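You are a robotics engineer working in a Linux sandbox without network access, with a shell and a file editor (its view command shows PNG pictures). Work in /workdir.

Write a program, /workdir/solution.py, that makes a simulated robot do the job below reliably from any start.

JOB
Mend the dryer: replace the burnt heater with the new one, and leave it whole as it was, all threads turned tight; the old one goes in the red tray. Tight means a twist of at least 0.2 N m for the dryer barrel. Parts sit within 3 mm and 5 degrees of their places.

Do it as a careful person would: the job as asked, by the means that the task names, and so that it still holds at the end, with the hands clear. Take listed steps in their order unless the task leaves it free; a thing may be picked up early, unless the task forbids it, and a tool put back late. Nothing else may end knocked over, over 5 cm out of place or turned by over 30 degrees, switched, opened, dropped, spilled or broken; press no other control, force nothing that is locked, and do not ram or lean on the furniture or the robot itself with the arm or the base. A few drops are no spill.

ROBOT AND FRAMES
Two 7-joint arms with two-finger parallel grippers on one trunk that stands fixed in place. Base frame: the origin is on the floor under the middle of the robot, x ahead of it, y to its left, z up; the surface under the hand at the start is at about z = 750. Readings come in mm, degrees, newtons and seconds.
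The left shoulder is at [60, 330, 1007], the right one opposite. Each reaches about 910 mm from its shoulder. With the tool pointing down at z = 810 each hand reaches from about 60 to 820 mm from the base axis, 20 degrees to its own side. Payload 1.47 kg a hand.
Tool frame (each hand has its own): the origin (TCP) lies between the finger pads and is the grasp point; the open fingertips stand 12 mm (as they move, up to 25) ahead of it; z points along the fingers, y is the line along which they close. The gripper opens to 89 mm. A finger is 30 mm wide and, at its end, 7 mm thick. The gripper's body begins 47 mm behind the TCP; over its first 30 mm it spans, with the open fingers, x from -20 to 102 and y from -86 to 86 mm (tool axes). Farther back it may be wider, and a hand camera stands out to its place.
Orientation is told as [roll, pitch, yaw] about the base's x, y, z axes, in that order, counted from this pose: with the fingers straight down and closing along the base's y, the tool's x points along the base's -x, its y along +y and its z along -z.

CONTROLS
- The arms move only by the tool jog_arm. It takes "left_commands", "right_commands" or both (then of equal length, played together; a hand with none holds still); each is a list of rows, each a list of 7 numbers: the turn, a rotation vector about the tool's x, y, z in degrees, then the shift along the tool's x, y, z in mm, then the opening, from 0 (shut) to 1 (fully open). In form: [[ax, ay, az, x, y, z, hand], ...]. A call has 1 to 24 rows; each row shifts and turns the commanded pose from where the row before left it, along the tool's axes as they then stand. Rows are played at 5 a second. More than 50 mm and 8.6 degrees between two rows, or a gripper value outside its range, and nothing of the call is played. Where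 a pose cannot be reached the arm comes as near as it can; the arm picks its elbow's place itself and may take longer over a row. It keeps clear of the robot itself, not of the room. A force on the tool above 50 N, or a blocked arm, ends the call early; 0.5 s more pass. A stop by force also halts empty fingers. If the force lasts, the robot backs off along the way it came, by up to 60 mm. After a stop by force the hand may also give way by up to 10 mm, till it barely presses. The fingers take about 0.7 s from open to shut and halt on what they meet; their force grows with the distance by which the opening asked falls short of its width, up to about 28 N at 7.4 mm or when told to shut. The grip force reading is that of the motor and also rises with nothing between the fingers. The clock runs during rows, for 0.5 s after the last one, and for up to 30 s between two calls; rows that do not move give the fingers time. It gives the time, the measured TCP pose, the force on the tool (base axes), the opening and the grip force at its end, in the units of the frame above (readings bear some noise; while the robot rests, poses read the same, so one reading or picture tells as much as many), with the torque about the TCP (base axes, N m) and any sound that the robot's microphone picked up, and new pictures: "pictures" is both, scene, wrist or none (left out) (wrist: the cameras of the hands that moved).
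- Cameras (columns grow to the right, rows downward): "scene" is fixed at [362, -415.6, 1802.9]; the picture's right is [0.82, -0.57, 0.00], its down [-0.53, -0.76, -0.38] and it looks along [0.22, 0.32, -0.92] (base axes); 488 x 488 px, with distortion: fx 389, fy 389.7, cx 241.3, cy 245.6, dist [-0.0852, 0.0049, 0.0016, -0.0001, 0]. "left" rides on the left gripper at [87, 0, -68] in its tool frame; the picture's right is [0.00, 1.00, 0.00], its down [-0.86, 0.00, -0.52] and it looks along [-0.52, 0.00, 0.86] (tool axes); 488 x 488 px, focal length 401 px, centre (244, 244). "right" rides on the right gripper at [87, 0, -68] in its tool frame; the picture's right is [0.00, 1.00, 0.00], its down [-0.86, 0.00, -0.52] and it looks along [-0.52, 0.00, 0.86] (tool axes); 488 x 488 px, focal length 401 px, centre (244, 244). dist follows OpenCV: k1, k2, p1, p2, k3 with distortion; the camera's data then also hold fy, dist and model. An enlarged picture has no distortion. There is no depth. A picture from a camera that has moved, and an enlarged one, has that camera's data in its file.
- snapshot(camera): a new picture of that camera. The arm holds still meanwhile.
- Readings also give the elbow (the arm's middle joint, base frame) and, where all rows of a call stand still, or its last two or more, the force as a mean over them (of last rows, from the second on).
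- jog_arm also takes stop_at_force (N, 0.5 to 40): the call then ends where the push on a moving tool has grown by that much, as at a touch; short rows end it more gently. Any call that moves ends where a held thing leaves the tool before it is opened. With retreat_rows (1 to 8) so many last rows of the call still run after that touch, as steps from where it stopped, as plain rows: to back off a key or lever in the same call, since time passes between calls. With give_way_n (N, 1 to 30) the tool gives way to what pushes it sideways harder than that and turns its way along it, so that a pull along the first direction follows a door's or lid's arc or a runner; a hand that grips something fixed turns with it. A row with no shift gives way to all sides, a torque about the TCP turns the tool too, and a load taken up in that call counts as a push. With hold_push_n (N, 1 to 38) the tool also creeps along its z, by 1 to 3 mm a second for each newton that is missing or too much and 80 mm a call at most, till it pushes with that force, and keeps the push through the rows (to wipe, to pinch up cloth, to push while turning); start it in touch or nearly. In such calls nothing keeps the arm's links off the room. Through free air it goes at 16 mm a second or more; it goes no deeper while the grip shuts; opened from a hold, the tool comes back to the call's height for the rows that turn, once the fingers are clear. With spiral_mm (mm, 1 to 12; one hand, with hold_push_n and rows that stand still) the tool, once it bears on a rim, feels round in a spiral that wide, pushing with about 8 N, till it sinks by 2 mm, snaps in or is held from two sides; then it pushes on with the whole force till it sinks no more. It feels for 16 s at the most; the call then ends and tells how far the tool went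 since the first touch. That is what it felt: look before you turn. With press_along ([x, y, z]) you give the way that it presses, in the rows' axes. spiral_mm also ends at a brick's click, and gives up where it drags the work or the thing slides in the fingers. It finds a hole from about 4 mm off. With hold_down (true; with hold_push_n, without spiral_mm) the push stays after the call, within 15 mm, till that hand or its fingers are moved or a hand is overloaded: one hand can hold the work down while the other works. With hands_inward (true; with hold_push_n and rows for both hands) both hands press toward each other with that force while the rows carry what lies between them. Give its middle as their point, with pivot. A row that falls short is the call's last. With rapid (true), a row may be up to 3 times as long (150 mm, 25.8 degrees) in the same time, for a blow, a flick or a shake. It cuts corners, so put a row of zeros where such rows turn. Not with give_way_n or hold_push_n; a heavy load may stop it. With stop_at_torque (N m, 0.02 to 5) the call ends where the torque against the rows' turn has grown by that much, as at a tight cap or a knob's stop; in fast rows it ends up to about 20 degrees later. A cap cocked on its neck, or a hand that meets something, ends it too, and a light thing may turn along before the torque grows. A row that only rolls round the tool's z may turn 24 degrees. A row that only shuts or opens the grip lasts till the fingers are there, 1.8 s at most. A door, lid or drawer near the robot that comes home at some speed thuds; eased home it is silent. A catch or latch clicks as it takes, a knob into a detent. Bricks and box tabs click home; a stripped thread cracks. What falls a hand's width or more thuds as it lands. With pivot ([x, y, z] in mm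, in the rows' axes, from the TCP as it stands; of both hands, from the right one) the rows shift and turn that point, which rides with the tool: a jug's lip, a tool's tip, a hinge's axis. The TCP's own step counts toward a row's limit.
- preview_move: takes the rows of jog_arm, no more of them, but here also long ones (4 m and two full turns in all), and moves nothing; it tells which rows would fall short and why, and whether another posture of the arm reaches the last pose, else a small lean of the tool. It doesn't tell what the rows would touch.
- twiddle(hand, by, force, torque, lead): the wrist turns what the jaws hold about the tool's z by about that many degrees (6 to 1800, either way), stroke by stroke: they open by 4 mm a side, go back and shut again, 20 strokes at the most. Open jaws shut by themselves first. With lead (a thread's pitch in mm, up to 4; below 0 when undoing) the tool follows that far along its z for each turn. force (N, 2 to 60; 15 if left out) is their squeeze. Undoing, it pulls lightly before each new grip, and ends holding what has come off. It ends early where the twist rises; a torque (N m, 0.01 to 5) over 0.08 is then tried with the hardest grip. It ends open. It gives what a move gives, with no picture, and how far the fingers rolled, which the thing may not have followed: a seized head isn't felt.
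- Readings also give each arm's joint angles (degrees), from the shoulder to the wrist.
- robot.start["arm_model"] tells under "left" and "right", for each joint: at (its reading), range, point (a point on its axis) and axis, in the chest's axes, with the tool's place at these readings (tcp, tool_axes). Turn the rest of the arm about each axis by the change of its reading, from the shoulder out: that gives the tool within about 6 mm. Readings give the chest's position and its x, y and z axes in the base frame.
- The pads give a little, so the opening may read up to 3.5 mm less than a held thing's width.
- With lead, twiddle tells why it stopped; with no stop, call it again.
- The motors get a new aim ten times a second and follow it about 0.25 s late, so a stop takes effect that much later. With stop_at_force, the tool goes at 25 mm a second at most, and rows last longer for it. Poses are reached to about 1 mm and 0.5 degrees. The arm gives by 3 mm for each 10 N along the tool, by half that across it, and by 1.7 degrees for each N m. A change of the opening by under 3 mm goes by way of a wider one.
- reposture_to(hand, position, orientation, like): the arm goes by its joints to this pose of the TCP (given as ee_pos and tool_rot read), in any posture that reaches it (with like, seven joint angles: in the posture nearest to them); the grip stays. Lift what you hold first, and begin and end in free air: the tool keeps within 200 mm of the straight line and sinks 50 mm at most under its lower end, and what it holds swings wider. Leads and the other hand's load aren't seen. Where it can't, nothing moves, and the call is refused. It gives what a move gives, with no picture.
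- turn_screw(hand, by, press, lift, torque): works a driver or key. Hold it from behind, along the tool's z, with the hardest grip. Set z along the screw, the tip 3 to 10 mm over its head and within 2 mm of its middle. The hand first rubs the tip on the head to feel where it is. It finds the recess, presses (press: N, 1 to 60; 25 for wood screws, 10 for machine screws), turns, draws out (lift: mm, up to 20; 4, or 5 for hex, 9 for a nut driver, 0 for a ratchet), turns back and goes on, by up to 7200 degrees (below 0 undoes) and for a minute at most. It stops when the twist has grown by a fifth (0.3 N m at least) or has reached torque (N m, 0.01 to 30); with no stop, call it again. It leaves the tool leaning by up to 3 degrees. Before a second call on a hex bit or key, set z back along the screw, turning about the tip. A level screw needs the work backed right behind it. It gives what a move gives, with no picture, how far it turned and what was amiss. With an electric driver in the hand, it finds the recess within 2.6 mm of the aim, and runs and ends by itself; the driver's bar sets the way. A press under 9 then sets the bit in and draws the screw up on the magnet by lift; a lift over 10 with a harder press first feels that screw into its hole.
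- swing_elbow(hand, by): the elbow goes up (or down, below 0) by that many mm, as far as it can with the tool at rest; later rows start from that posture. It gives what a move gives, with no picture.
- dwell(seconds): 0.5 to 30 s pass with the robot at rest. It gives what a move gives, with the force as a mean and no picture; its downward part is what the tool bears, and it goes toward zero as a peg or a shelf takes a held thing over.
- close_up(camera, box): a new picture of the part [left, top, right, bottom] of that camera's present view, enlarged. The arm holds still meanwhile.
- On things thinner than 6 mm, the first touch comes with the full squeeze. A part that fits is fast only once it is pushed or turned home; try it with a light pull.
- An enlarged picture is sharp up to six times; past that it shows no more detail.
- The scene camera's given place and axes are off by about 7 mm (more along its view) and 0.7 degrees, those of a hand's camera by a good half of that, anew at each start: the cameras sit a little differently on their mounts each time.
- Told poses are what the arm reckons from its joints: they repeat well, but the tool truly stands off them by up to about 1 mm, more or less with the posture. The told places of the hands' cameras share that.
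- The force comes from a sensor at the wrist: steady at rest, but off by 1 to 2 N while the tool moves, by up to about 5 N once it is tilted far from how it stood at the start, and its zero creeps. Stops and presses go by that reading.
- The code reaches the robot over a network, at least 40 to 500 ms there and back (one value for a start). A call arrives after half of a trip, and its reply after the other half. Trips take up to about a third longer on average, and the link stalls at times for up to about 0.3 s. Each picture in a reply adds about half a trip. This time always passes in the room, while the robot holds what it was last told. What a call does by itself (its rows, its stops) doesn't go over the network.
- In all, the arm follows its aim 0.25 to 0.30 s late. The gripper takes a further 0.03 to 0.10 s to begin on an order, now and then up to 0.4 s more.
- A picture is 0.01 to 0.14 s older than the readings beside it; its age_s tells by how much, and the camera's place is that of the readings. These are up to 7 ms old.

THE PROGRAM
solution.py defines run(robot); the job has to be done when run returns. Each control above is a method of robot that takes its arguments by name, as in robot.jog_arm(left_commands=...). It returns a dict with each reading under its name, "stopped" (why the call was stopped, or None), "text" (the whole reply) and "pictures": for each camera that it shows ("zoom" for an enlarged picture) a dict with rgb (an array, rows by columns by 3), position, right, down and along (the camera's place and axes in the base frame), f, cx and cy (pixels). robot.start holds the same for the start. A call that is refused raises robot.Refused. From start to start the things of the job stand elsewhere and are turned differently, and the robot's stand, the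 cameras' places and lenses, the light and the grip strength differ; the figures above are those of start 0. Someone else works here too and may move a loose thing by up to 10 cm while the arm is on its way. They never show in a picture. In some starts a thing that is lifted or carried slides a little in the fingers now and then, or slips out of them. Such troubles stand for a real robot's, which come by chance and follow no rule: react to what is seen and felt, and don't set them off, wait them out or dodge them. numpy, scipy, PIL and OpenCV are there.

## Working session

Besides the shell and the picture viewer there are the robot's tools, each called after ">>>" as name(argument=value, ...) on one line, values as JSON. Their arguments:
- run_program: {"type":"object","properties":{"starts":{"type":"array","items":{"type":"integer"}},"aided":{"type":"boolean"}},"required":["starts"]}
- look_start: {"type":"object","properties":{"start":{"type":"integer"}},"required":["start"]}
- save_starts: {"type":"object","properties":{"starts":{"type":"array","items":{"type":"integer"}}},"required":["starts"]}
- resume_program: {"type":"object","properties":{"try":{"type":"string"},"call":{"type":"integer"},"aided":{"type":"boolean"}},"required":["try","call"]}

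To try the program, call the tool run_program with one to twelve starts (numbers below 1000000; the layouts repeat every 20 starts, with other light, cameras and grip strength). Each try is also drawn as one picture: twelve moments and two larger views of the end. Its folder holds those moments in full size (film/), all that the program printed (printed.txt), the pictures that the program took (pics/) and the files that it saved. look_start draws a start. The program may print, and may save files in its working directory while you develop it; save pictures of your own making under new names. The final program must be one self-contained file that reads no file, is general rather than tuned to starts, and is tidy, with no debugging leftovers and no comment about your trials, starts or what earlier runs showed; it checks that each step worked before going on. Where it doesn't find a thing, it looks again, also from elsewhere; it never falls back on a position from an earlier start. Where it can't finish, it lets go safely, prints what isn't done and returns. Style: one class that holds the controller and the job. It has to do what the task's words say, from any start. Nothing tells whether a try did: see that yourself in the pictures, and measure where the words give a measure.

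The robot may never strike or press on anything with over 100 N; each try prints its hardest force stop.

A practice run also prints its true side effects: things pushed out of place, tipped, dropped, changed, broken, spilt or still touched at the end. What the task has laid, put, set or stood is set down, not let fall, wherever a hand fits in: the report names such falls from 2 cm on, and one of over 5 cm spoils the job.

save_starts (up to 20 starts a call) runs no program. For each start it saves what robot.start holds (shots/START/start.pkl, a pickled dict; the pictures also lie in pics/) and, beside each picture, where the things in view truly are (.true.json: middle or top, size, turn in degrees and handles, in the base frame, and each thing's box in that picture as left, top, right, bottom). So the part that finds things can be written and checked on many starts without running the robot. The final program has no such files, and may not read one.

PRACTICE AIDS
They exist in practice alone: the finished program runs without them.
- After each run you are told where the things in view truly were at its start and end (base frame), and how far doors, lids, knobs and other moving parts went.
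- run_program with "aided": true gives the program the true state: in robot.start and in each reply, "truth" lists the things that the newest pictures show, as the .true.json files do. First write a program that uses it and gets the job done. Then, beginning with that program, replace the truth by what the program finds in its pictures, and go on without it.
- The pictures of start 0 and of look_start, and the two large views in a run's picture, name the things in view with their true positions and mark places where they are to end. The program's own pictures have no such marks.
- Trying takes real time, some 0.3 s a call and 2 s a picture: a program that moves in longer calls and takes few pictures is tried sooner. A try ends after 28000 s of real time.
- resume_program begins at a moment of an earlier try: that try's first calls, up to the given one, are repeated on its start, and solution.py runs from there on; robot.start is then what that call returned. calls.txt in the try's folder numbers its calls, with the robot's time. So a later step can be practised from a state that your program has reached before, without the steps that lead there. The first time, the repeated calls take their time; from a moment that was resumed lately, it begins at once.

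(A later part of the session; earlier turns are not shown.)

>>> run_program(starts=[104,105,106,107,108,109,801002,801011,802002,802006], aided=true)

```text
start 104: the program ran to its end; ended at 580 s after 334 calls; force stops 0; side effects: none; picture: runs/025_start104/film.png
truly, at the start (base frame, mm): new heater middle [479.0, 238.0, 782.0], turned 174.0 degrees; front grille middle [430.0, -35.0, 874.0], turned -90.0 degrees; dryer barrel middle [430.0, -35.0, 849.0], turned -90.0 degrees; dryer nozzle middle [430.0, -35.0, 903.0], turned -90.0 degrees; red tray top [501.0, -287.0, 754.0], turned -87.0 degrees; spare dryer body middle [430.0, -94.0, 793.0], turned -90.0 degrees; dryer jig middle [430.0, -80.0, 775.0], turned -90.0 degrees; heater board middle [518.0, 241.0, 754.0], turned -84.0 degrees; red tray middle [501.0, -287.0, 765.0], turned -87.0 degrees; spray bottle middle [665.0, -86.0, 853.0], turned -165.0 degrees; red cloth middle [682.0, 19.0, 761.0], its own corners [[625.0, -36.0, 756.0], [609.0, -24.0, 757.0], [744.0, -21.0, 759.0], [758.0, -14.0, 756.0]], 43% lying open
truly, at the end (base frame, mm): new heater middle [431.0, -34.0, 838.0], turned 149.0 degrees; front grille middle [432.0, -35.0, 874.0], turned -92.0 degrees; dryer barrel middle [431.0, -35.0, 849.0], turned -91.0 degrees; dryer nozzle middle [431.0, -35.0, 903.0], turned -91.0 degrees; burnt heater middle [500.0, -287.0, 778.0], turned 174.0 degrees; red tray top [501.0, -287.0, 754.0], turned -87.0 degrees; red tray middle [501.0, -287.0, 765.0], turned -87.0 degrees; mug middle [610.0, -545.0, 792.0], turned -125.0 degrees; heater board middle [518.0, 241.0, 754.0], turned -84.0 degrees; coaster middle [380.0, -720.0, 753.0], turned -78.0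 degrees
truly, parts that move: kettle switch turns from 0 (shut) to 14 (open) degrees: 0 at the start, 0 to 0 on the way, 0 at the end; kettle lid turns from 0 (shut) to 80 (open) degrees: -0 at the start, -0 to -0 on the way, -0 at the end; spray trigger turns from 0 (shut) to 20 (open) degrees: -0 at the start, -0 to -0 on the way, -0 at the end; middle desk drawer slides from 0 (shut) to 350 (open) mm: 0 at the start, 0 to 0 on the way, 0 at the end; left desk drawer slides from 0 (shut) to 350 (open) mm: 0 at the start, 0 to 0 on the way, 0 at the end

start 105: the program ran to its end; ended at 544 s after 322 calls; force stops 0; side effects: none; picture: runs/025_start105/film.png
truly, at the start (base frame, mm): new heater middle [573.0, 175.0, 774.0], turned 142.0 degrees; front grille middle [630.0, 15.0, 874.0], turned -90.0 degrees; dryer barrel middle [630.0, 15.0, 849.0], turned -90.0 degrees; dryer nozzle middle [630.0, 15.0, 903.0], turned -90.0 degrees; red tray top [716.0, -241.0, 754.0], turned -96.0 degrees
truly, at the end (base frame, mm): new heater middle [631.0, 15.0, 838.0], turned 150.0 degrees; front grille middle [631.0, 15.0, 874.0], turned -91.0 degrees; dryer barrel middle [631.0, 15.0, 849.0], turned -91.0 degrees; dryer nozzle middle [631.0, 15.0, 903.0], turned -91.0 degrees; burnt heater middle [717.0, -243.0, 778.0], turned -114.0 degrees; red tray top [716.0, -241.0, 754.0], turned -96.0 degrees
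truly, parts that move: spray trigger turns from 0 (shut) to 20 (open) degrees: -0 at the start, -0 to -0 on the way, -0 at the end; kettle switch turns from 0 (shut) to 14 (open) degrees: 0 at the start, 0 to 0 on the way, 0 at the end; middle desk drawer slides from 0 (shut) to 350 (open) mm: 0 at the start, 0 to 0 on the way, 0 at the end; left desk drawer slides from 0 (shut) to 350 (open) mm: 0 at the start, 0 to 0 on the way, 0 at the end; top pedestal drawer slides from 0 (shut) to 350 (open) mm: 0 at the start, 0 to 0 on the way, 0 at the end

start 106: the program ran to its end; ended at 596 s after 314 calls; force stops 0; side effects: none; picture: runs/025_start106/film.png
truly, at the start (base frame, mm): new heater middle [587.0, 245.0, 782.0], turned -76.0 degrees; front grille middle [480.0, 65.0, 874.0], turned -90.0 degrees; dryer barrel middle [480.0, 65.0, 849.0], turned -90.0 degrees; dryer nozzle middle [480.0, 65.0, 903.0], turned -90.0 degrees; red tray top [549.0, -198.0, 754.0], turned -97.0 degrees; spare dryer body middle [480.0, 6.0, 793.0], turned -90.0 degrees; heater board middle [545.0, 262.0, 754.0], turned -85.0 degrees; dryer jig middle [480.0, 20.0, 775.0], turned -90.0 degrees; red tray middle [549.0, -198.0, 765.0], turned -97.0 degrees
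truly, at the end (base frame, mm): new heater middle [481.0, 65.0, 838.0], turned -92.0 degrees; front grille middle [481.0, 65.0, 874.0], turned -92.0 degrees; dryer barrel middle [481.0, 65.0, 849.0], turned -92.0 degrees; dryer nozzle middle [481.0, 65.0, 903.0], turned -92.0 degrees; burnt heater middle [550.0, -198.0, 778.0], turned -110.0 degrees; red tray top [549.0, -198.0, 754.0], turned -97.0 degrees; coaster middle [430.0, -620.0, 753.0], turned -78.0 degrees; heater board middle [545.0, 262.0, 754.0], turned -85.0 degrees; mug middle [660.0, -445.0, 792.0], turned -125.0 degrees; teaspoon middle [555.0, -650.0, 757.0], turned 98.0 degrees; red tray middle [549.0, -198.0, 765.0], turned -97.0 degrees; teaspoon middle [600.0, -645.0, 757.0], turned 94.0 degrees; remote power button middle [441.0, -733.0, 769.0], slid to -0.0 (shut 0.0, open 2.0)
truly, parts that move: spray trigger turns from 0 (shut) to 20 (open) degrees: -0 at the start, -0 to -0 on the way, -0 at the end; kettle switch turns from 0 (shut) to 14 (open) degrees: 0 at the start, 0 to 0 on the way, 0 at the end; middle desk drawer slides from 0 (shut) to 350 (open) mm: 0 at the start, 0 to 0 on the way, 0 at the end; kettle lid turns from 0 (shut) to 80 (open) degrees: -0 at the start, -0 to -0 on the way, -0 at the end; left desk drawer slides from 0 (shut) to 350 (open) mm: 0 at the start, 0 to 0 on the way, 0 at the end; remote power button slides from 0 (shut) to 2 (open) mm: -0 at the start, -0 to -0 on the way, -0 at the end

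start 107: the program ran to its end; ended at 658 s after 318 calls; force stops 0; side effects: none; picture: runs/025_start107/film.png
truly, at the start (base frame, mm): new heater middle [493.0, 106.0, 774.0], turned -173.0 degrees; front grille middle [530.0, -35.0, 874.0], turned -90.0 degrees; dryer barrel middle [530.0, -35.0, 849.0], turned -90.0 degrees; dryer nozzle middle [530.0, -35.0, 903.0], turned -90.0 degrees; red tray top [586.0, -286.0, 754.0], turned -88.0 degrees; spare dryer body middle [530.0, -94.0, 793.0], turned -90.0 degrees; dryer jig middle [530.0, -80.0, 775.0], turned -90.0 degrees; red tray middle [586.0, -286.0, 765.0], turned -88.0 degrees; spray trigger middle [786.0, -80.0, 917.0], turned to -0.0 degrees (shut 0.0, open 20.0); heater board middle [603.0, 243.0, 754.0], turned -68.0 degrees
truly, at the end (base frame, mm): new heater middle [531.0, -36.0, 838.0], turned 148.0 degrees; front grille middle [532.0, -36.0, 874.0], turned -91.0 degrees; dryer barrel middle [531.0, -36.0, 849.0], turned -92.0 degrees; dryer nozzle middle [531.0, -36.0, 903.0], turned -92.0 degrees; burnt heater middle [585.0, -287.0, 778.0], turned 114.0 degrees; red tray top [586.0, -286.0, 754.0], turned -88.0 degrees; red tray middle [586.0, -286.0, 765.0], turned -88.0 degrees; heater board middle [603.0, 243.0, 754.0], turned -68.0 degrees
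truly, parts that move: spray trigger turns from 0 (shut) to 20 (open) degrees: -0 at the start, -0 to -0 on the way, -0 at the end; kettle switch turns from 0 (shut) to 14 (open) degrees: 0 at the start, 0 to 0 on the way, 0 at the end; middle desk drawer slides from 0 (shut) to 350 (open) mm: 0 at the start, 0 to 0 on the way, 0 at the end; left desk drawer slides from 0 (shut) to 350 (open) mm: 0 at the start, 0 to 0 on the way, 0 at the end; kettle lid turns from 0 (shut) to 80 (open) degrees: -0 at the start, -0 to -0 on the way, -0 at the end

start 108: the program ran to its end; ended at 673 s after 344 calls; force stops 0; side effects: none; picture: runs/025_start108/film.png
truly, at the start (base frame, mm): new heater middle [479.0, 73.0, 778.0], turned 87.0 degrees; front grille middle [480.0, -85.0, 874.0], turned -90.0 degrees; dryer barrel middle [480.0, -85.0, 849.0], turned -90.0 degrees; dryer nozzle middle [480.0, -85.0, 903.0], turned -90.0 degrees; red tray top [545.0, -346.0, 754.0], turned -96.0 degrees; spare dryer body middle [480.0, -144.0, 793.0], turned -90.0 degrees; heater board middle [542.0, 150.0, 754.0], turned -73.0 degrees; dryer jig middle [480.0, -130.0, 775.0], turned -90.0 degrees
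truly, at the end (base frame, mm): new heater middle [481.0, -86.0, 838.0], turned 89.0 degrees; front grille middle [481.0, -86.0, 874.0], turned -91.0 degrees; dryer barrel middle [481.0, -86.0, 849.0], turned -91.0 degrees; dryer nozzle middle [481.0, -86.0, 903.0], turned -91.0 degrees; burnt heater middle [544.0, -347.0, 778.0], turned -109.0 degrees; red tray top [545.0, -346.0, 754.0], turned -96.0 degrees; red tray middle [545.0, -346.0, 765.0], turned -96.0 degrees; mug middle [660.0, -595.0, 792.0], turned -125.0 degrees; spare dryer body middle [480.0, -144.0, 793.0], turned -91.0 degrees; dryer jig middle [480.0, -130.0, 775.0], turned -90.0 degrees
truly, parts that move: spray trigger turns from 0 (shut) to 20 (open) degrees: -0 at the start, -0 to -0 on the way, -0 at the end; kettle switch turns from 0 (shut) to 14 (open) degrees: 0 at the start, 0 to 0 on the way, 0 at the end; middle desk drawer slides from 0 (shut) to 350 (open) mm: 0 at the start, 0 to 0 on the way, 0 at the end; left desk drawer slides from 0 (shut) to 350 (open) mm: 0 at the start, 0 to 0 on the way, 0 at the end; top pedestal drawer slides from 0 (shut) to 350 (open) mm: 0 at the start, 0 to 0 on the way, 0 at the end; kettle lid turns from 0 (shut) to 80 (open) degrees: -0 at the start, -0 to -0 on the way, -0 at the end

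start 109: the program ran to its end; ended at 589 s after 302 calls; force stops 0; side effects: none; picture: runs/025_start109/film.png
truly, at the start (base frame, mm): new heater middle [522.0, 155.0, 774.0], turned 50.0 degrees; front grille middle [580.0, 15.0, 874.0], turned -90.0 degrees; dryer barrel middle [580.0, 15.0, 849.0], turned -90.0 degrees; dryer nozzle middle [580.0, 15.0, 903.0], turned -90.0 degrees; red tray top [654.0, -242.0, 754.0], turned -75.0 degrees; spare dryer body middle [580.0, -44.0, 793.0], turned -90.0 degrees; dryer jig middle [580.0, -30.0, 775.0], turned -90.0 degrees; red tray middle [654.0, -242.0, 765.0], turned -75.0 degrees
truly, at the end (base frame, mm): new heater middle [581.0, 16.0, 838.0], turned 89.0 degrees; front grille middle [582.0, 16.0, 874.0], turned -91.0 degrees; dryer barrel middle [581.0, 16.0, 849.0], turned -91.0 degrees; dryer nozzle middle [581.0, 16.0, 903.0], turned -91.0 degrees; burnt heater middle [654.0, -242.0, 778.0], turned 130.0 degrees; red tray top [654.0, -242.0, 754.0], turned -75.0 degrees; heater board middle [566.0, 273.0, 754.0], turned -91.0 degrees; coaster middle [530.0, -670.0, 753.0], turned -78.0 degrees
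truly, parts that move: spray trigger turns from 0 (shut) to 20 (open) degrees: -0 at the start, -0 to -0 on the way, -0 at the end; kettle switch turns from 0 (shut) to 14 (open) degrees: 0 at the start, 0 to 0 on the way, 0 at the end; middle desk drawer slides from 0 (shut) to 350 (open) mm: 0 at the start, 0 to 0 on the way, 0 at the end; left desk drawer slides from 0 (shut) to 350 (open) mm: 0 at the start, 0 to 0 on the way, 0 at the end

start 801002: the program ran to its end; ended at 583 s after 333 calls; force stops 0; side effects: none; picture: runs/025_start801002/film.png
truly, at the start (base frame, mm): new heater middle [418.0, 86.0, 774.0], turned 86.0 degrees; front grille middle [480.0, -35.0, 874.0], turned -90.0 degrees; dryer barrel middle [480.0, -35.0, 849.0], turned -90.0 degrees; dryer nozzle middle [480.0, -35.0, 903.0], turned -90.0 degrees; red tray top [551.0, -298.0, 754.0], turned -86.0 degrees; spare dryer body middle [480.0, -94.0, 793.0], turned -90.0 degrees; heater board middle [530.0, 191.0, 754.0], turned -74.0 degrees; dryer jig middle [480.0, -80.0, 775.0], turned -90.0 degrees; spray trigger middle [736.0, -80.0, 917.0], turned to -0.0 degrees (shut 0.0, open 20.0)
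truly, at the end (base frame, mm): new heater middle [481.0, -34.0, 838.0], turned 148.0 degrees; front grille middle [481.0, -34.0, 874.0], turned -91.0 degrees; dryer barrel middle [481.0, -34.0, 849.0], turned 55.0 degrees; dryer nozzle middle [481.0, -34.0, 903.0], turned 55.0 degrees; burnt heater middle [551.0, -299.0, 778.0], turned -44.0 degrees; red tray top [551.0, -298.0, 754.0], turned -86.0 degrees; red tray middle [551.0, -298.0, 765.0], turned -86.0 degrees; mug middle [660.0, -545.0, 792.0], turned -125.0 degrees; heater board middle [530.0, 191.0, 754.0], turned -74.0 degrees; coaster middle [430.0, -720.0, 753.0], turned -78.0 degrees
truly, parts that move: spray trigger turns from 0 (shut) to 20 (open) degrees: -0 at the start, -0 to -0 on the way, -0 at the end; kettle switch turns from 0 (shut) to 14 (open) degrees: 0 at the start, 0 to 0 on the way, 0 at the end; middle desk drawer slides from 0 (shut) to 350 (open) mm: 0 at the start, 0 to 0 on the way, 0 at the end; left desk drawer slides from 0 (shut) to 350 (open) mm: 0 at the start, 0 to 0 on the way, 0 at the end

start 801011: the program ran to its end; ended at 612 s after 374 calls; force stops 0; side effects: none; picture: runs/025_start801011/film.png
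truly, at the start (base frame, mm): new heater middle [478.0, 173.0, 774.0], turned 120.0 degrees; front grille middle [480.0, 15.0, 874.0], turned -90.0 degrees; dryer barrel middle [480.0, 15.0, 849.0], turned -90.0 degrees; dryer nozzle middle [480.0, 15.0, 903.0], turned -90.0 degrees; red tray top [533.0, -255.0, 754.0], turned -89.0 degrees; spare dryer body middle [480.0, -44.0, 793.0], turned -90.0 degrees; dryer jig middle [480.0, -30.0, 775.0], turned -90.0 degrees; heater board middle [547.0, 243.0, 754.0], turned -108.0 degrees; red tray middle [533.0, -255.0, 765.0], turned -89.0 degrees; spray trigger middle [736.0, -30.0, 917.0], turned to -0.0 degrees (shut 0.0, open 20.0)
truly, at the end (base frame, mm): new heater middle [481.0, 14.0, 838.0], turned -30.0 degrees; front grille middle [482.0, 14.0, 874.0], turned -92.0 degrees; dryer barrel middle [481.0, 14.0, 849.0], turned 56.0 degrees; dryer nozzle middle [481.0, 14.0, 903.0], turned 56.0 degrees; burnt heater middle [534.0, -256.0, 778.0], turned -109.0 degrees; red tray top [533.0, -255.0, 754.0], turned -89.0 degrees; red tray middle [533.0, -255.0, 765.0], turned -89.0 degrees; heater board middle [547.0, 243.0, 754.0], turned -108.0 degrees; mug middle [660.0, -495.0, 792.0], turned -125.0 degrees; coaster middle [430.0, -670.0, 753.0], turned -78.0 degrees; teaspoon middle [555.0, -700.0, 757.0], turned 98.0 degrees
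truly, parts that move: spray trigger turns from 0 (shut) to 20 (open) degrees: -0 at the start, -0 to -0 on the way, -0 at the end; kettle switch turns from 0 (shut) to 14 (open) degrees: 0 at the start, 0 to 0 on the way, 0 at the end; middle desk drawer slides from 0 (shut) to 350 (open) mm: 0 at the start, 0 to 0 on the way, 0 at the end; left desk drawer slides from 0 (shut) to 350 (open) mm: 0 at the start, 0 to 0 on the way, 0 at the end

start 802002: the program ran to its end; ended at 571 s after 320 calls; force stops 0; side effects: none; picture: runs/025_start802002/film.png
truly, at the start (base frame, mm): new heater middle [418.0, 86.0, 774.0], turned 86.0 degrees; front grille middle [480.0, -35.0, 874.0], turned -90.0 degrees; dryer barrel middle [480.0, -35.0, 849.0], turned -90.0 degrees; dryer nozzle middle [480.0, -35.0, 903.0], turned -90.0 degrees; red tray top [551.0, -298.0, 754.0], turned -86.0 degrees; spare dryer body middle [480.0, -94.0, 793.0], turned -90.0 degrees; heater board middle [530.0, 191.0, 754.0], turned -74.0 degrees; dryer jig middle [480.0, -80.0, 775.0], turned -90.0 degrees; red tray middle [551.0, -298.0, 765.0], turned -86.0 degrees
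truly, at the end (base frame, mm): new heater middle [481.0, -35.0, 838.0], turned 29.0 degrees; front grille middle [481.0, -35.0, 874.0], turned -92.0 degrees; dryer barrel middle [481.0, -35.0, 849.0], turned -91.0 degrees; dryer nozzle middle [481.0, -35.0, 903.0], turned -91.0 degrees; burnt heater middle [551.0, -298.0, 778.0], turned -109.0 degrees; red tray top [551.0, -298.0, 754.0], turned -86.0 degrees; red tray middle [551.0, -298.0, 765.0], turned -86.0 degrees; mug middle [660.0, -545.0, 792.0], turned -125.0 degrees; heater board middle [530.0, 191.0, 754.0], turned -74.0 degrees; coaster middle [430.0, -720.0, 753.0], turned -78.0 degrees
truly, parts that move: spray trigger turns from 0 (shut) to 20 (open) degrees: -0 at the start, -0 to -0 on the way, -0 at the end; kettle switch turns from 0 (shut) to 14 (open) degrees: 0 at the start, 0 to 0 on the way, 0 at the end; middle desk drawer slides from 0 (shut) to 350 (open) mm: 0 at the start, 0 to 0 on the way, 0 at the end; left desk drawer slides from 0 (shut) to 350 (open) mm: 0 at the start, 0 to 0 on the way, 0 at the end

start 802006: the program ran to its end; ended at 316 s after 153 calls; force stops 0; side effects: none; picture: runs/025_start802006/film.png
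truly, at the start (base frame, mm): new heater middle [587.0, 245.0, 782.0], turned -76.0 degrees; front grille middle [480.0, 65.0, 874.0], turned -90.0 degrees; dryer barrel middle [480.0, 65.0, 849.0], turned -90.0 degrees; dryer nozzle middle [480.0, 65.0, 903.0], turned -90.0 degrees; burnt heater middle [480.0, 65.0, 838.0], turned -90.0 degrees; red tray top [549.0, -198.0, 754.0], turned -97.0 degrees; spare dryer body middle [480.0, 6.0, 793.0], turned -90.0 degrees; dryer jig middle [480.0, 20.0, 775.0], turned -90.0 degrees; red tray middle [549.0, -198.0, 765.0], turned -97.0 degrees; spray trigger middle [736.0, 20.0, 917.0], turned to -0.0 degrees (shut 0.0, open 20.0)
truly, at the end (base frame, mm): new heater middle [587.0, 245.0, 782.0], turned -76.0 degrees; heat shield middle [395.0, -351.0, 777.0], turned -95.0 degrees; front grille middle [395.0, -351.0, 807.0], turned -94.0 degrees; dryer barrel middle [395.0, -185.0, 795.0], turned -90.0 degrees; dryer nozzle middle [395.0, -185.0, 849.0], turned -90.0 degrees; burnt heater middle [550.0, -199.0, 778.0], turned -115.0 degrees; red tray top [549.0, -198.0, 754.0], turned -97.0 degrees; coaster middle [430.0, -620.0, 753.0], turned -78.0 degrees; heater board middle [545.0, 262.0, 754.0], turned -85.0 degrees; mug middle [660.0, -445.0, 792.0], turned -125.0 degrees; teaspoon middle [555.0, -650.0, 757.0], turned 98.0 degrees; red tray middle [549.0, -198.0, 765.0], turned -97.0 degrees; teaspoon middle [600.0, -645.0, 757.0], turned 94.0 degrees; remote power button middle [441.0, -733.0, 769.0], slid to -0.0 (shut 0.0, open 2.0)
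truly, parts that move: spray trigger turns from 0 (shut) to 20 (open) degrees: -0 at the start, -0 to -0 on the way, -0 at the end; kettle switch turns from 0 (shut) to 14 (open) degrees: 0 at the start, 0 to 0 on the way, 0 at the end; middle desk drawer slides from 0 (shut) to 350 (open) mm: 0 at the start, 0 to 0 on the way, 0 at the end; left desk drawer slides from 0 (shut) to 350 (open) mm: 0 at the start, 0 to 0 on the way, 0 at the end; kettle lid turns from 0 (shut) to 80 (open) degrees: -0 at the start, -0 to -0 on the way, -0 at the end; remote power button slides from 0 (shut) to 2 (open) mm: -0 at the start, -0 to -0 on the way, -0 at the end
Stopped because the right hand cannot get its fingers round the new heater. Not done: fit the new heater; refit the heat shield and its grille; screw the barrel on tight.
```

```bash
cd /workdir/dev; python sm.py 025; awk '/> tighten/{f=1} f' ../runs/025_start801002/log.txt | cut -c1-170 | head -70
```

```text
025_start104 t580 barr0.83 slee0.77 burn0.64 new 0.76 | ledge
025_start105 t544 barr0.78 slee0.84 burn0.87 new 0.82 | ledge; ledge; ledge
025_start106 t596 barr0.85 slee0.93 burn0.67 new 0.76 | ledge; ledge
025_start107 t658 barr0.77 slee0.72 burn0.83 new 0.73 | slide 5 [put_on heater]; ledge; ledge
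025_start108 t673 barr0.77 slee0.87 burn0.87 new 0.79 | ledge; ledge; ledge; ledge
025_start109 t589 barr0.79 slee0.81 burn0.81 new 0.82 | ledge
025_start801002 t583 barr0.75 slee0.83 burn0.84 new 0.69 | slide 3 [put_on]; ledge; ledge
025_start801011 t612 barr0.75 slee0.81 burn0.84 new 0.78 | ledge; ledge; ledge; ledge; ledge; ledge; ledge
025_start802002 t571 barr0.83 slee0.81 burn0.82 new 0.74 | ledge; ledge; ledge
025_start802006 t316 barr0.85 slee0.86 burn0.75 | [put_on heater] 'the right hand cannot get its fingers round the new heater'
  > tighten left call 271
   .273 t494 l n3 480.3 -35.2 889.8 | -0.1 -0.4 30.1 F 0.1 0.4 -0.1 M -0.04 0.0 0.02 w 75.2 J7 -123  
   .274 t496 l n9 480.7 -35.6 889.6 | 0.2 0.2 -114.1 F 0.5 -0.1 0.0 M 0.02 0.05 0.03 w 75.2 J7 74  
   .275 t498 l n3 481.8 -34.3 885.9 | -0.1 -0.2 -114.1 F 0.3 0.1 -0.2 M 0.01 0.04 0.02 w 75.2 J7 74  
   .276 t499 l n3 481.5 -34.2 886.1 | 0.0 -0.2 -114.2 F -0.2 0.3 -0.2 M -0.02 0.02 0.01 w 56.9 J7 74  
   .277 t500 l n3 481.4 -34.2 886.0 | 0.0 -0.2 -114.2 F -0.6 0.4 2.3 M 0.02 0.01 0.01 w 56.9 J7 74  
   .278 t503 l n9 480.4 -35.4 885.1 | 0.0 0.3 29.6 F -1.9 -1.5 1.6 M -0.05 0.15 0.06 w 56.9 J7 -124  
   .280 t506 l n3 481.7 -34.4 885.0 | 0.0 -0.1 29.7 F -0.2 0.3 -0.1 M -0.03 -0.04 0.02 w 74.9 J7 -124  
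   .281 t509 l n10 481.8 -34.8 884.3 | -0.2 0.0 -113.8 F 0.4 0.1 0.0 M 0.01 0.06 0.01 w 74.9 J7 74  
   .282 t510 l n3 482.0 -34.3 885.7 | -0.2 0.0 -114.0 F 0.2 0.3 -0.2 M -0.02 0.03 0.01 w 74.9 J7 74  
   .283 t512 l n3 481.7 -34.3 885.9 | 0.1 -0.2 -113.9 F -0.3 0.6 0.0 M -0.01 0.01 0.02 w 56.5 J7 74  
   .284 t513 l n3 481.8 -34.3 885.9 | 0.1 -0.3 -113.9 F -1.4 1.1 3.6 M 0.01 0.04 0.01 w 56.5 J7 74  
   .285 t516 l n9 480.6 -35.6 884.5 | 0.1 -0.1 29.7 F -1.5 -0.9 0.9 M 0.0 -0.03 -0.02 w 56.5 J7 -124  
   .287 t519 l n3 481.7 -34.5 883.7 | -0.3 0.0 30.0 F 0.3 -0.1 -0.4 M 0.03 0.04 0.02 w 74.5 J7 -124  
   .288 t521 l n9 481.7 -35.4 884.2 | 0.4 0.0 -114.0 F 0.2 -0.1 -0.2 M 0.02 0.02 0.02 w 74.5 J7 74  
   .289 t522 l n3 481.9 -34.9 883.7 | -0.3 -0.1 -113.9 F 0.3 0.0 -0.2 M 0.02 0.05 0.01 w 74.5 J7 74  
   .290 t524 l n3 481.6 -34.8 883.8 | -0.2 -0.1 -113.9 F -0.2 0.3 -0.2 M 0.0 0.01 0.0 w 56.5 J7 74  
   .291 t526 l n3 481.7 -34.8 883.8 | -0.2 -0.1 -113.9 F -1.5 0.9 3.7 M 0.02 0.03 0.0 w 56.5 J7 74  
   .292 t528 l n9 481.2 -35.1 882.6 | -0.3 0.1 29.7 F 0.0 -1.1 1.8 M -0.13 -0.01 0.01 w 56.5 J7 -124  
   .294 t531 l n3 481.7 -34.6 882.0 | 0.2 0.1 30.2 F 0.0 0.0 -0.3 M 0.02 0.0 0.01 w 74.5 J7 -124  
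   .295 t534 l n9 482.4 -34.6 882.7 | -0.2 -0.1 -114.1 F 0.5 -0.1 -0.1 M 0.05 0.07 0.03 w 74.5 J7 74  
   .296 t535 l n3 481.4 -35.2 882.1 | -0.3 -0.1 -114.2 F 0.0 0.2 0.0 M -0.01 -0.01 0.01 w 74.5 J7 74  
   .297 t536 l n3 481.6 -35.0 882.5 | -0.1 0.2 -114.1 F -0.4 1.0 2.5 M -0.01 0.05 0.01 w 56.9 J7 74  
   .298 t538 l n3 481.6 -34.9 882.4 | -0.1 0.2 -114.1 F -1.1 1.1 4.0 M 0.0 0.03 0.01 w 56.9 J7 74  
   .299 t540 l n9 480.8 -35.6 881.3 | -0.2 -0.1 29.4 F -0.8 0.6 2.5 M -0.07 -0.03 -0.03 w 56.9 J7 -125  
   .301 t543 l n3 481.5 -35.3 880.9 | -0.1 -0.1 30.1 F -0.1 0.0 0.1 M 0.02 -0.02 0.01 w 75.2 J7 -124  
   .302 t545 l n9 481.5 -35.2 880.5 | 0.0 0.1 -113.9 F 0.2 0.4 -0.7 M -0.03 0.02 0.02 w 75.2 J7 74  
   .303 t546 l n3 481.7 -35.6 881.8 | 0.0 0.0 -114.3 F -0.2 0.0 -0.3 M 0.01 -0.03 0.02 w 75.2 J7 74  
   .304 t548 l n3 481.5 -35.5 881.9 | 0.0 0.1 -114.3 F -1.0 0.6 2.0 M 0.0 -0.02 0.0 w 56.2 J7 74  
   .305 t549 l n3 481.5 -35.4 881.9 | 0.1 0.0 -114.3 F -1.4 1.0 4.0 M -0.04 0.0 0.0 w 56.2 J7 74  
   .306 t551 l n7 481.4 -35.7 881.0 | 0.0 -0.1 80.6 F -0.4 1.0 2.9 M -0.07 0.06 0.06 w 56.2 J7 -78  
   .307 t554 l n13 481.2 -35.5 880.8 | 0.0 -0.1 46.3 F 0.3 0.0 -0.1 M 0.0 -0.01 -0.13 w 56.2 J7 -109 STOP stopped in row 10 (left hand): the torque grew by the amount ask
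   .309 t556 l n1 481.4 -35.4 880.8 | 0.0 -0.1 44.9 F 0.1 -0.4 0.3 M 0.05 0.05 0.2 w 56.2 J7 -110  
   .311 t558 l n1 481.4 -35.4 880.8 | 0.0 -0.1 42.7 F -0.2 0.3 0.1 M -0.02 -0.07 0.27 w 56.2 J7 -112  
   .313 t560 l n1 481.4 -35.4 880.8 | 0.0 -0.1 41.0 F -0.1 0.0 0.0 M 0.01 -0.04 0.29 w 56.2 J7 -114  
   .315 t562 l n1 481.4 -35.4 880.8 | 0.0 -0.1 39.2 F 0.0 0.1 0.1 M -0.03 0.0 0.3 w 56.2 J7 -115  
   .317 t564 l n1 481.4 -35.3 880.8 | 0.0 -0.1 37.2 F -0.3 -0.1 -0.4 M -0.01 0.0 0.34 w 56.2 J7 -117  
   .319 t566 l n1 481.4 -35.3 880.8 | 0.0 -0.1 35.3 F 0.1 -0.1 -0.3 M 0.02 0.01 0.36 w 56.2 J7 -119  
   .321 t568 l n1 481.4 -35.3 880.7 | 0.0 -0.1 33.1 F 0.0 0.0 0.2 M 0.02 -0.02 0.35 w 56.2 J7 -121  
   .323 t570 l n1 481.5 -35.3 880.7 | 0.0 -0.1 31.2 F -0.1 -0.2 -0.2 M 0.01 -0.01 0.36 w 56.2 J7 -122  
   .325 t571 l n1 481.5 -35.3 880.7 | 0.0 -0.1 29.5 F -0.2 -0.7 -0.2 M 0.03 0.03 0.64 w 56.2 J7 -124  
   .327 t574 l n3 481.6 -35.3 880.7 | 0.1 -0.1 28.4 F 0.0 0.2 -0.2 M -0.01 -0.01 0.02 w 75.2 J7 -125  
   .328 t576 l n7 481.0 -35.1 965.5 | 0.1 -0.1 28.4 F -0.2 0.0 -0.3 M 0.02 -0.04 0.01 w 75.2 J7 -122  
  > locate left barrel call 328
   > inspect left barrel <481.3 -35.1 804.1 0.2 -0.1 53.4> False call 328
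    .329 t577 l n3 480.7 -35.3 964.4 | 0.1 -0.1 29.9 F -0.3 0.1 -0.1 M 0.0 -0.05 0.02 w 75.2 J7 -120  
    ~ find_near v72 barrel <481.2 -35.2 804.3 0.0 0.0 53.4> sup 0.75 err [ 0.2 -1.2  0.3] ttilt 0 tyaw 55.0 0.1s
  < locate barrel <481.2 -35.2 804.3 0.0 0.0 53.4> sup 0.75
> withdraw call 330
 .331 t580 l n6 481.2 -34.9 1085.3 | 0.1 -0.1 29.9 F 0.0 0.0 -0.1 M 0.01 0.0 0.02 w 75.2 J7 -119  
 .332 t582 l swing 400.2 419.2 1085.1 | 0.1 -0.1 29.9 J 36.6 -33.2 -37.2 120.4 -19.5 87.3 -145.0 
 .333 t583 r swing 400.0 -420.2 1085.3 | 0.0 0.0 -30.1 J 36.3 -33.2 -37.2 120.3 -19.4 87.4 -145.1 
cpu 50.395310226
```

```bash
cd /workdir/dev; awk '/> unscrew/{f=1} f' ../runs/025_start801002/log.txt | grep -v "n2 \|n3 " | cut -c1-170 | head -50; echo; awk '/> tighten/{f=1} f' ../runs/025_start802002/log.txt | grep -v "n2 \|n3 "| cut -c1-170 | head -40
```

```text
  > unscrew left barrel <480.4 -35.8 803.7 0.0 0.0 -90.2> sup 0.78 call 41
   > close_on left barrel <480.4 -35.8 803.7 0.0 0.0 -90.2> sup 0.78 [1] call 42
    .45 t83 l n17 480.4 -36.2 882.4 | -0.1 -0.1 30.0 F -0.1 0.0 0.0 M 0.0 0.0 0.01 w 80.6 J7 -124  
    ~ find_held v19 barrel <480.4 -36.2 804.3 -0.2 0.3 -90.2> sup 0.75 err [ 0.7 -1.   0.3] ttilt 0 tyaw -90.0 0.7s
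   .51 t92 l n9 481.2 -36.6 882.1 | -0.1 -0.1 -113.5 F -1.1 -0.3 3.1 M -0.05 0.01 -0.04 w 56.9 J7 74  
   .53 t96 l n10 480.5 -35.2 880.5 | 0.1 0.0 29.8 F 0.1 0.3 -0.1 M -0.05 0.01 0.0 w 75.2 J7 -124  
   .56 t101 l n9 479.6 -36.4 881.5 | 0.0 -0.1 -113.8 F -2.3 0.1 1.5 M -0.09 0.12 -0.01 w 56.5 J7 74  
   .58 t106 l n10 480.6 -36.4 880.5 | 0.3 -0.1 29.8 F 0.0 0.4 0.1 M -0.05 0.0 0.01 w 74.9 J7 -124  
   .61 t111 l n9 479.4 -36.5 883.7 | 0.0 -0.1 -113.8 F -2.5 0.6 2.8 M -0.04 0.21 -0.01 w 56.2 J7 74  
   .63 t116 l n10 481.1 -35.1 883.0 | -0.2 0.0 29.6 F -0.1 0.6 -0.2 M -0.08 -0.02 0.0 w 75.2 J7 -125  
   .66 t122 l n9 479.8 -36.2 883.6 | 0.1 -0.2 -113.8 F 0.0 2.0 1.9 M 0.02 -0.07 0.04 w 56.9 J7 74  
   .68 t126 l n10 479.3 -36.9 882.8 | -0.1 0.0 29.6 F -0.6 0.3 0.0 M -0.03 -0.08 -0.01 w 74.9 J7 -124  
   .71 t131 l n9 479.8 -37.5 885.9 | -0.1 -0.3 -113.7 F -1.5 -1.9 2.6 M -0.17 0.03 -0.04 w 56.2 J7 74  
   .72 t132 l n1 480.1 -37.4 885.8 | 0.0 -0.1 -94.0 F -1.5 -2.0 3.4 M -0.21 0.06 -0.01 w 56.2 J7 93  
   .73 t133 l n5 480.8 -35.6 888.7 | -0.1 -0.1 -94.0 F -0.8 -1.9 -1.1 M -0.21 0.04 0.0 w 56.2 J7 93  
  .75 t138 l n12 481.1 -34.9 988.5 | -0.1 0.0 -93.8 F -0.1 0.2 -0.9 M -0.03 -0.02 0.0 w 56.2 J7 97  
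  > check_grasp left call 75
   ~ find_held v20 barrel <481.0 -33.5 912.2 0.1 0.4 -69.4> sup 0.87 err [ 0.2 -0.6 -0.8] ttilt 0 tyaw -69.0 0.8s
  < grasp <-1.2 -0.2 -76.4 -0.2 0.0 24.4>
 > set_down left [395.3 214.6 750. ] call 76
  > carry_over left [72] call 76
   .77 t144 l n24 421.0 139.6 939.5 | 0.0 -0.2 101.4 F -0.2 -0.2 -0.6 M 0.01 -0.03 0.0 w 56.2 J7 -67  
   .78 t147 l n13 395.6 214.3 894.6 | 0.4 0.0 30.9 F 0.1 0.5 -0.8 M -0.07 0.01 0.0 w 56.2 J7 -146  
   > check_grasp left call 78
    ~ find_held v21 barrel <394.4 214.1 818.2 0.2 0.2 55.3> sup 0.97 err [ 0.6 -0.1 -0.8] ttilt 0 tyaw 55.0 0.7s
   < grasp <-1.2 -0.0 -76.3 -0.1 0.0 24.4>
  < carry_over <395.3 214.6 750.0 0.0 0.0 55.0>
  .80 t152 l n14 397.2 215.6 839.3 | 0.0 0.2 30.5 F 0.1 0.0 -0.7 M 0.0 0.01 0.0 w 56.2 J7 -144  
  .81 t154 l n10 396.4 215.1 826.0 | 0.0 -0.3 30.4 F -0.2 0.4 0.8 M -0.09 0.02 0.0 w 56.2 J7 -142 STOP stopped in row 10 (left hand): the force on the tool changed by as 
  > check_grasp left call 82
   ~ find_held v22 barrel <395.7 214.4 749.7 0.1 -0.3 54.9> sup 0.96 err [ 1.5 -0.7 -0.3] ttilt 0 tyaw 55.0 0.8s
  < grasp <-1.2 -0.1 -76.2 -0.1 -0.0 24.4>
  > bed_down left 750.00 call 83
   .85 t160 l n7 396.5 214.8 910.9 | 0.0 -0.3 30.4 F 0.0 0.0 -0.1 M 0.0 0.0 0.0 w 75.2 J7 -148  
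> take_off heat shield call 85
 > free_spot left heat shield call 85
  .86 t163 l n12 305.6 179.4 1085.5 | 0.2 -0.1 30.4 F 0.1 0.4 -0.1 M -0.06 0.02 0.0 w 75.2 J7 -149  
 < free_spot [380.3 364.6 750. ]
 > fetch left heat shield call 88
  > locate left heat shield call 88
   > inspect left heat shield <480.3 -35.4 817.0 0.0 0.0 -90.2> False call 88
    .89 t169 l n16 479.2 -37.1 927.4 | -0.1 0.1 29.9 F 0.2 0.2 -0.2 M -0.02 0.03 0.01 w 88.9 J7 -132  
    ~ find_near v24 heat shield <480.4 -34.2 817.2 0.0 0.0 -90.2> sup 0.83 err [ 0.4 -0.2  0.7] ttilt 0 tyaw -90.0 0.3s
    ~ find_near v24 tube <480.3 -34.3 817.5 0.0 0.0 -90.2> sup 0.59 err [ 0.3 -0.3  1. ] ttilt 0 tyaw -90.0 0.1s
  < locate heat shield <480.4 -34.2 817.2 0.0 0.0 -90.2> sup 0.83
 < fetch heat shield <480.4 -34.2 817.2 0.0 0.0 -90.2> sup 0.83
 > pick left heat shield <480.4 -34.2 817.2 0.0 0.0 -90.2> sup 0.83 call 90
  > close_on left heat shield <480.4 -34.2 817.2 0.0 0.0 -90.2> sup 0.83 [72] call 90
   .93 t176 l n16 480.2 -33.7 852.1 | 0.0 0.1 29.4 F -0.3 0.2 0.0 M -0.02 -0.05 0.01 w 72.0 J7 -137  
   ~ find_held v25 sleeve <480.2 -34.7 816.9 -0.1 0.1 -90.2> sup 0.91 err [ 0.3 -0.6  0.4] ttilt 0 tyaw -90.0 0.4s

  > tighten right call 257
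   .260 t477 r n9 478.0 -35.4 886.2 | -0.7 0.5 113.6 F 2.4 -0.1 0.0 M 0.03 -0.27 0.05 w 56.8 J7 101  
   .263 t482 r n10 477.3 -35.5 885.9 | -0.2 -0.6 -29.8 F 0.1 -0.3 0.2 M 0.04 0.04 0.03 w 75.2 J7 -111  
   .267 t489 r n9 479.9 -35.3 883.9 | 0.3 0.3 113.9 F -1.0 -1.6 0.6 M -0.11 -0.06 0.01 w 56.8 J7 100  
   .270 t495 r n10 479.9 -35.0 882.9 | -0.2 -0.1 -29.8 F -0.3 -0.2 0.0 M 0.01 -0.01 0.03 w 75.2 J7 -112  
   .274 t502 r n9 479.8 -35.4 883.3 | 0.2 -0.1 113.4 F -1.0 -0.9 1.5 M -0.03 0.03 0.06 w 56.0 J7 100  
   .277 t508 r n10 479.8 -34.7 882.6 | 0.0 0.0 -29.7 F -0.2 -0.1 0.4 M 0.0 0.01 0.01 w 75.2 J7 -112  
   .281 t514 r n9 479.7 -35.1 881.6 | -0.1 0.0 113.7 F -0.1 0.3 0.3 M 0.0 -0.04 0.01 w 56.8 J7 100  
   .284 t520 r n10 479.8 -35.9 881.3 | 0.0 0.0 -29.8 F -0.7 0.1 0.3 M -0.02 -0.08 0.01 w 75.2 J7 -112  
   .288 t527 r n7 479.7 -34.7 880.9 | 0.2 -0.2 164.7 F -2.0 -2.0 3.4 M -0.09 0.02 0.01 w 56.0 J7 50  
   .289 t529 r n13 479.4 -34.7 880.6 | 0.1 -0.1 132.5 F -0.7 -0.1 0.3 M -0.03 -0.03 -0.09 w 56.0 J7 81 STOP stopped in row 9 (right hand): the torque grew by the amount a
   .291 t532 r n1 479.4 -34.7 880.6 | 0.1 -0.1 131.4 F -0.1 -0.2 -0.2 M -0.02 0.01 0.18 w 56.0 J7 82  
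   .293 t534 r n1 479.4 -34.7 880.6 | 0.1 -0.1 129.4 F -0.2 -0.5 0.2 M 0.05 -0.01 0.23 w 56.0 J7 84  
   .295 t536 r n1 479.5 -34.7 880.6 | 0.1 -0.1 127.2 F 0.2 -0.4 0.1 M 0.03 0.03 0.25 w 56.0 J7 86  
   .297 t538 r n1 479.6 -34.7 880.6 | 0.1 -0.2 125.4 F -0.2 -0.2 -0.3 M 0.0 -0.04 0.29 w 56.0 J7 88  
   .299 t540 r n1 479.7 -34.7 880.6 | 0.1 -0.2 123.6 F 0.2 -0.4 0.1 M 0.02 -0.01 0.31 w 56.0 J7 90  
   .301 t542 r n1 479.8 -34.7 880.5 | 0.1 -0.2 121.6 F 0.1 -0.4 -0.1 M 0.0 -0.05 0.33 w 56.0 J7 92  
   .303 t544 r n1 479.9 -34.7 880.5 | 0.0 -0.1 119.6 F 0.7 -0.9 -0.2 M 0.07 0.02 0.33 w 56.0 J7 94  
   .305 t546 r n1 480.1 -34.7 880.5 | 0.0 -0.1 117.4 F 0.6 -0.5 0.0 M 0.01 -0.02 0.36 w 56.0 J7 96  
   .307 t548 r n1 479.9 -34.7 880.6 | -0.1 0.0 115.7 F 2.0 -1.5 -0.1 M 0.01 -0.07 0.36 w 56.0 J7 98  
   .309 t550 r n1 479.9 -34.6 880.5 | -0.1 0.0 113.7 F 1.0 -0.7 -0.4 M -0.01 -0.01 0.36 w 56.0 J7 100  
   .311 t552 r n1 480.9 -34.5 880.6 | -0.1 0.0 112.4 F 2.6 -0.9 0.0 M 0.0 0.08 0.83 w 56.0 J7 101  
   .314 t557 r n7 479.7 -34.4 965.0 | 0.0 0.0 110.9 F -0.1 -0.4 0.0 M 0.05 0.01 0.01 w 75.2 J7 103  
  > locate right barrel call 314
   > inspect right barrel <481.0 -34.4 804.0 -0.0 0.1 -91.9> False call 314
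    .315 t563 r n24 480.2 -34.8 970.9 | 0.0 0.1 -69.2 F -0.3 0.0 -0.2 M -0.01 -0.01 0.02 w 75.2 J7 -75  
    .316 t565 r n8 479.6 -34.6 964.8 | -0.1 0.1 -30.0 F -0.1 -0.1 0.0 M 0.01 0.02 0.03 w 75.2 J7 -114  
    ~ find_near v67 barrel <480.6 -34.1 804.4 0.0 0.0 -91.9> sup 0.78 err [-0.4  0.9  0.4] ttilt 0 tyaw -91.0 0.1s
  < locate barrel <480.6 -34.1 804.4 0.0 0.0 -91.9> sup 0.78
> withdraw call 317
 .318 t567 l swing 399.6 419.8 1084.9 | 0.0 0.1 30.2 J 36.5 -33.3 -37.3 120.4 -19.4 87.4 -144.9 
 .319 t569 r n6 479.7 -34.8 1085.4 | -0.1 0.1 -30.0 F -0.1 -0.3 -0.5 M 0.03 0.01 0.02 w 75.2 J7 -114  
 .320 t571 r swing 400.7 -418.6 1085.5 | 0.0 0.0 -30.1 J 36.6 -33.0 -37.2 120.2 -19.3 87.3 -144.9 
cpu 47.085501227
```

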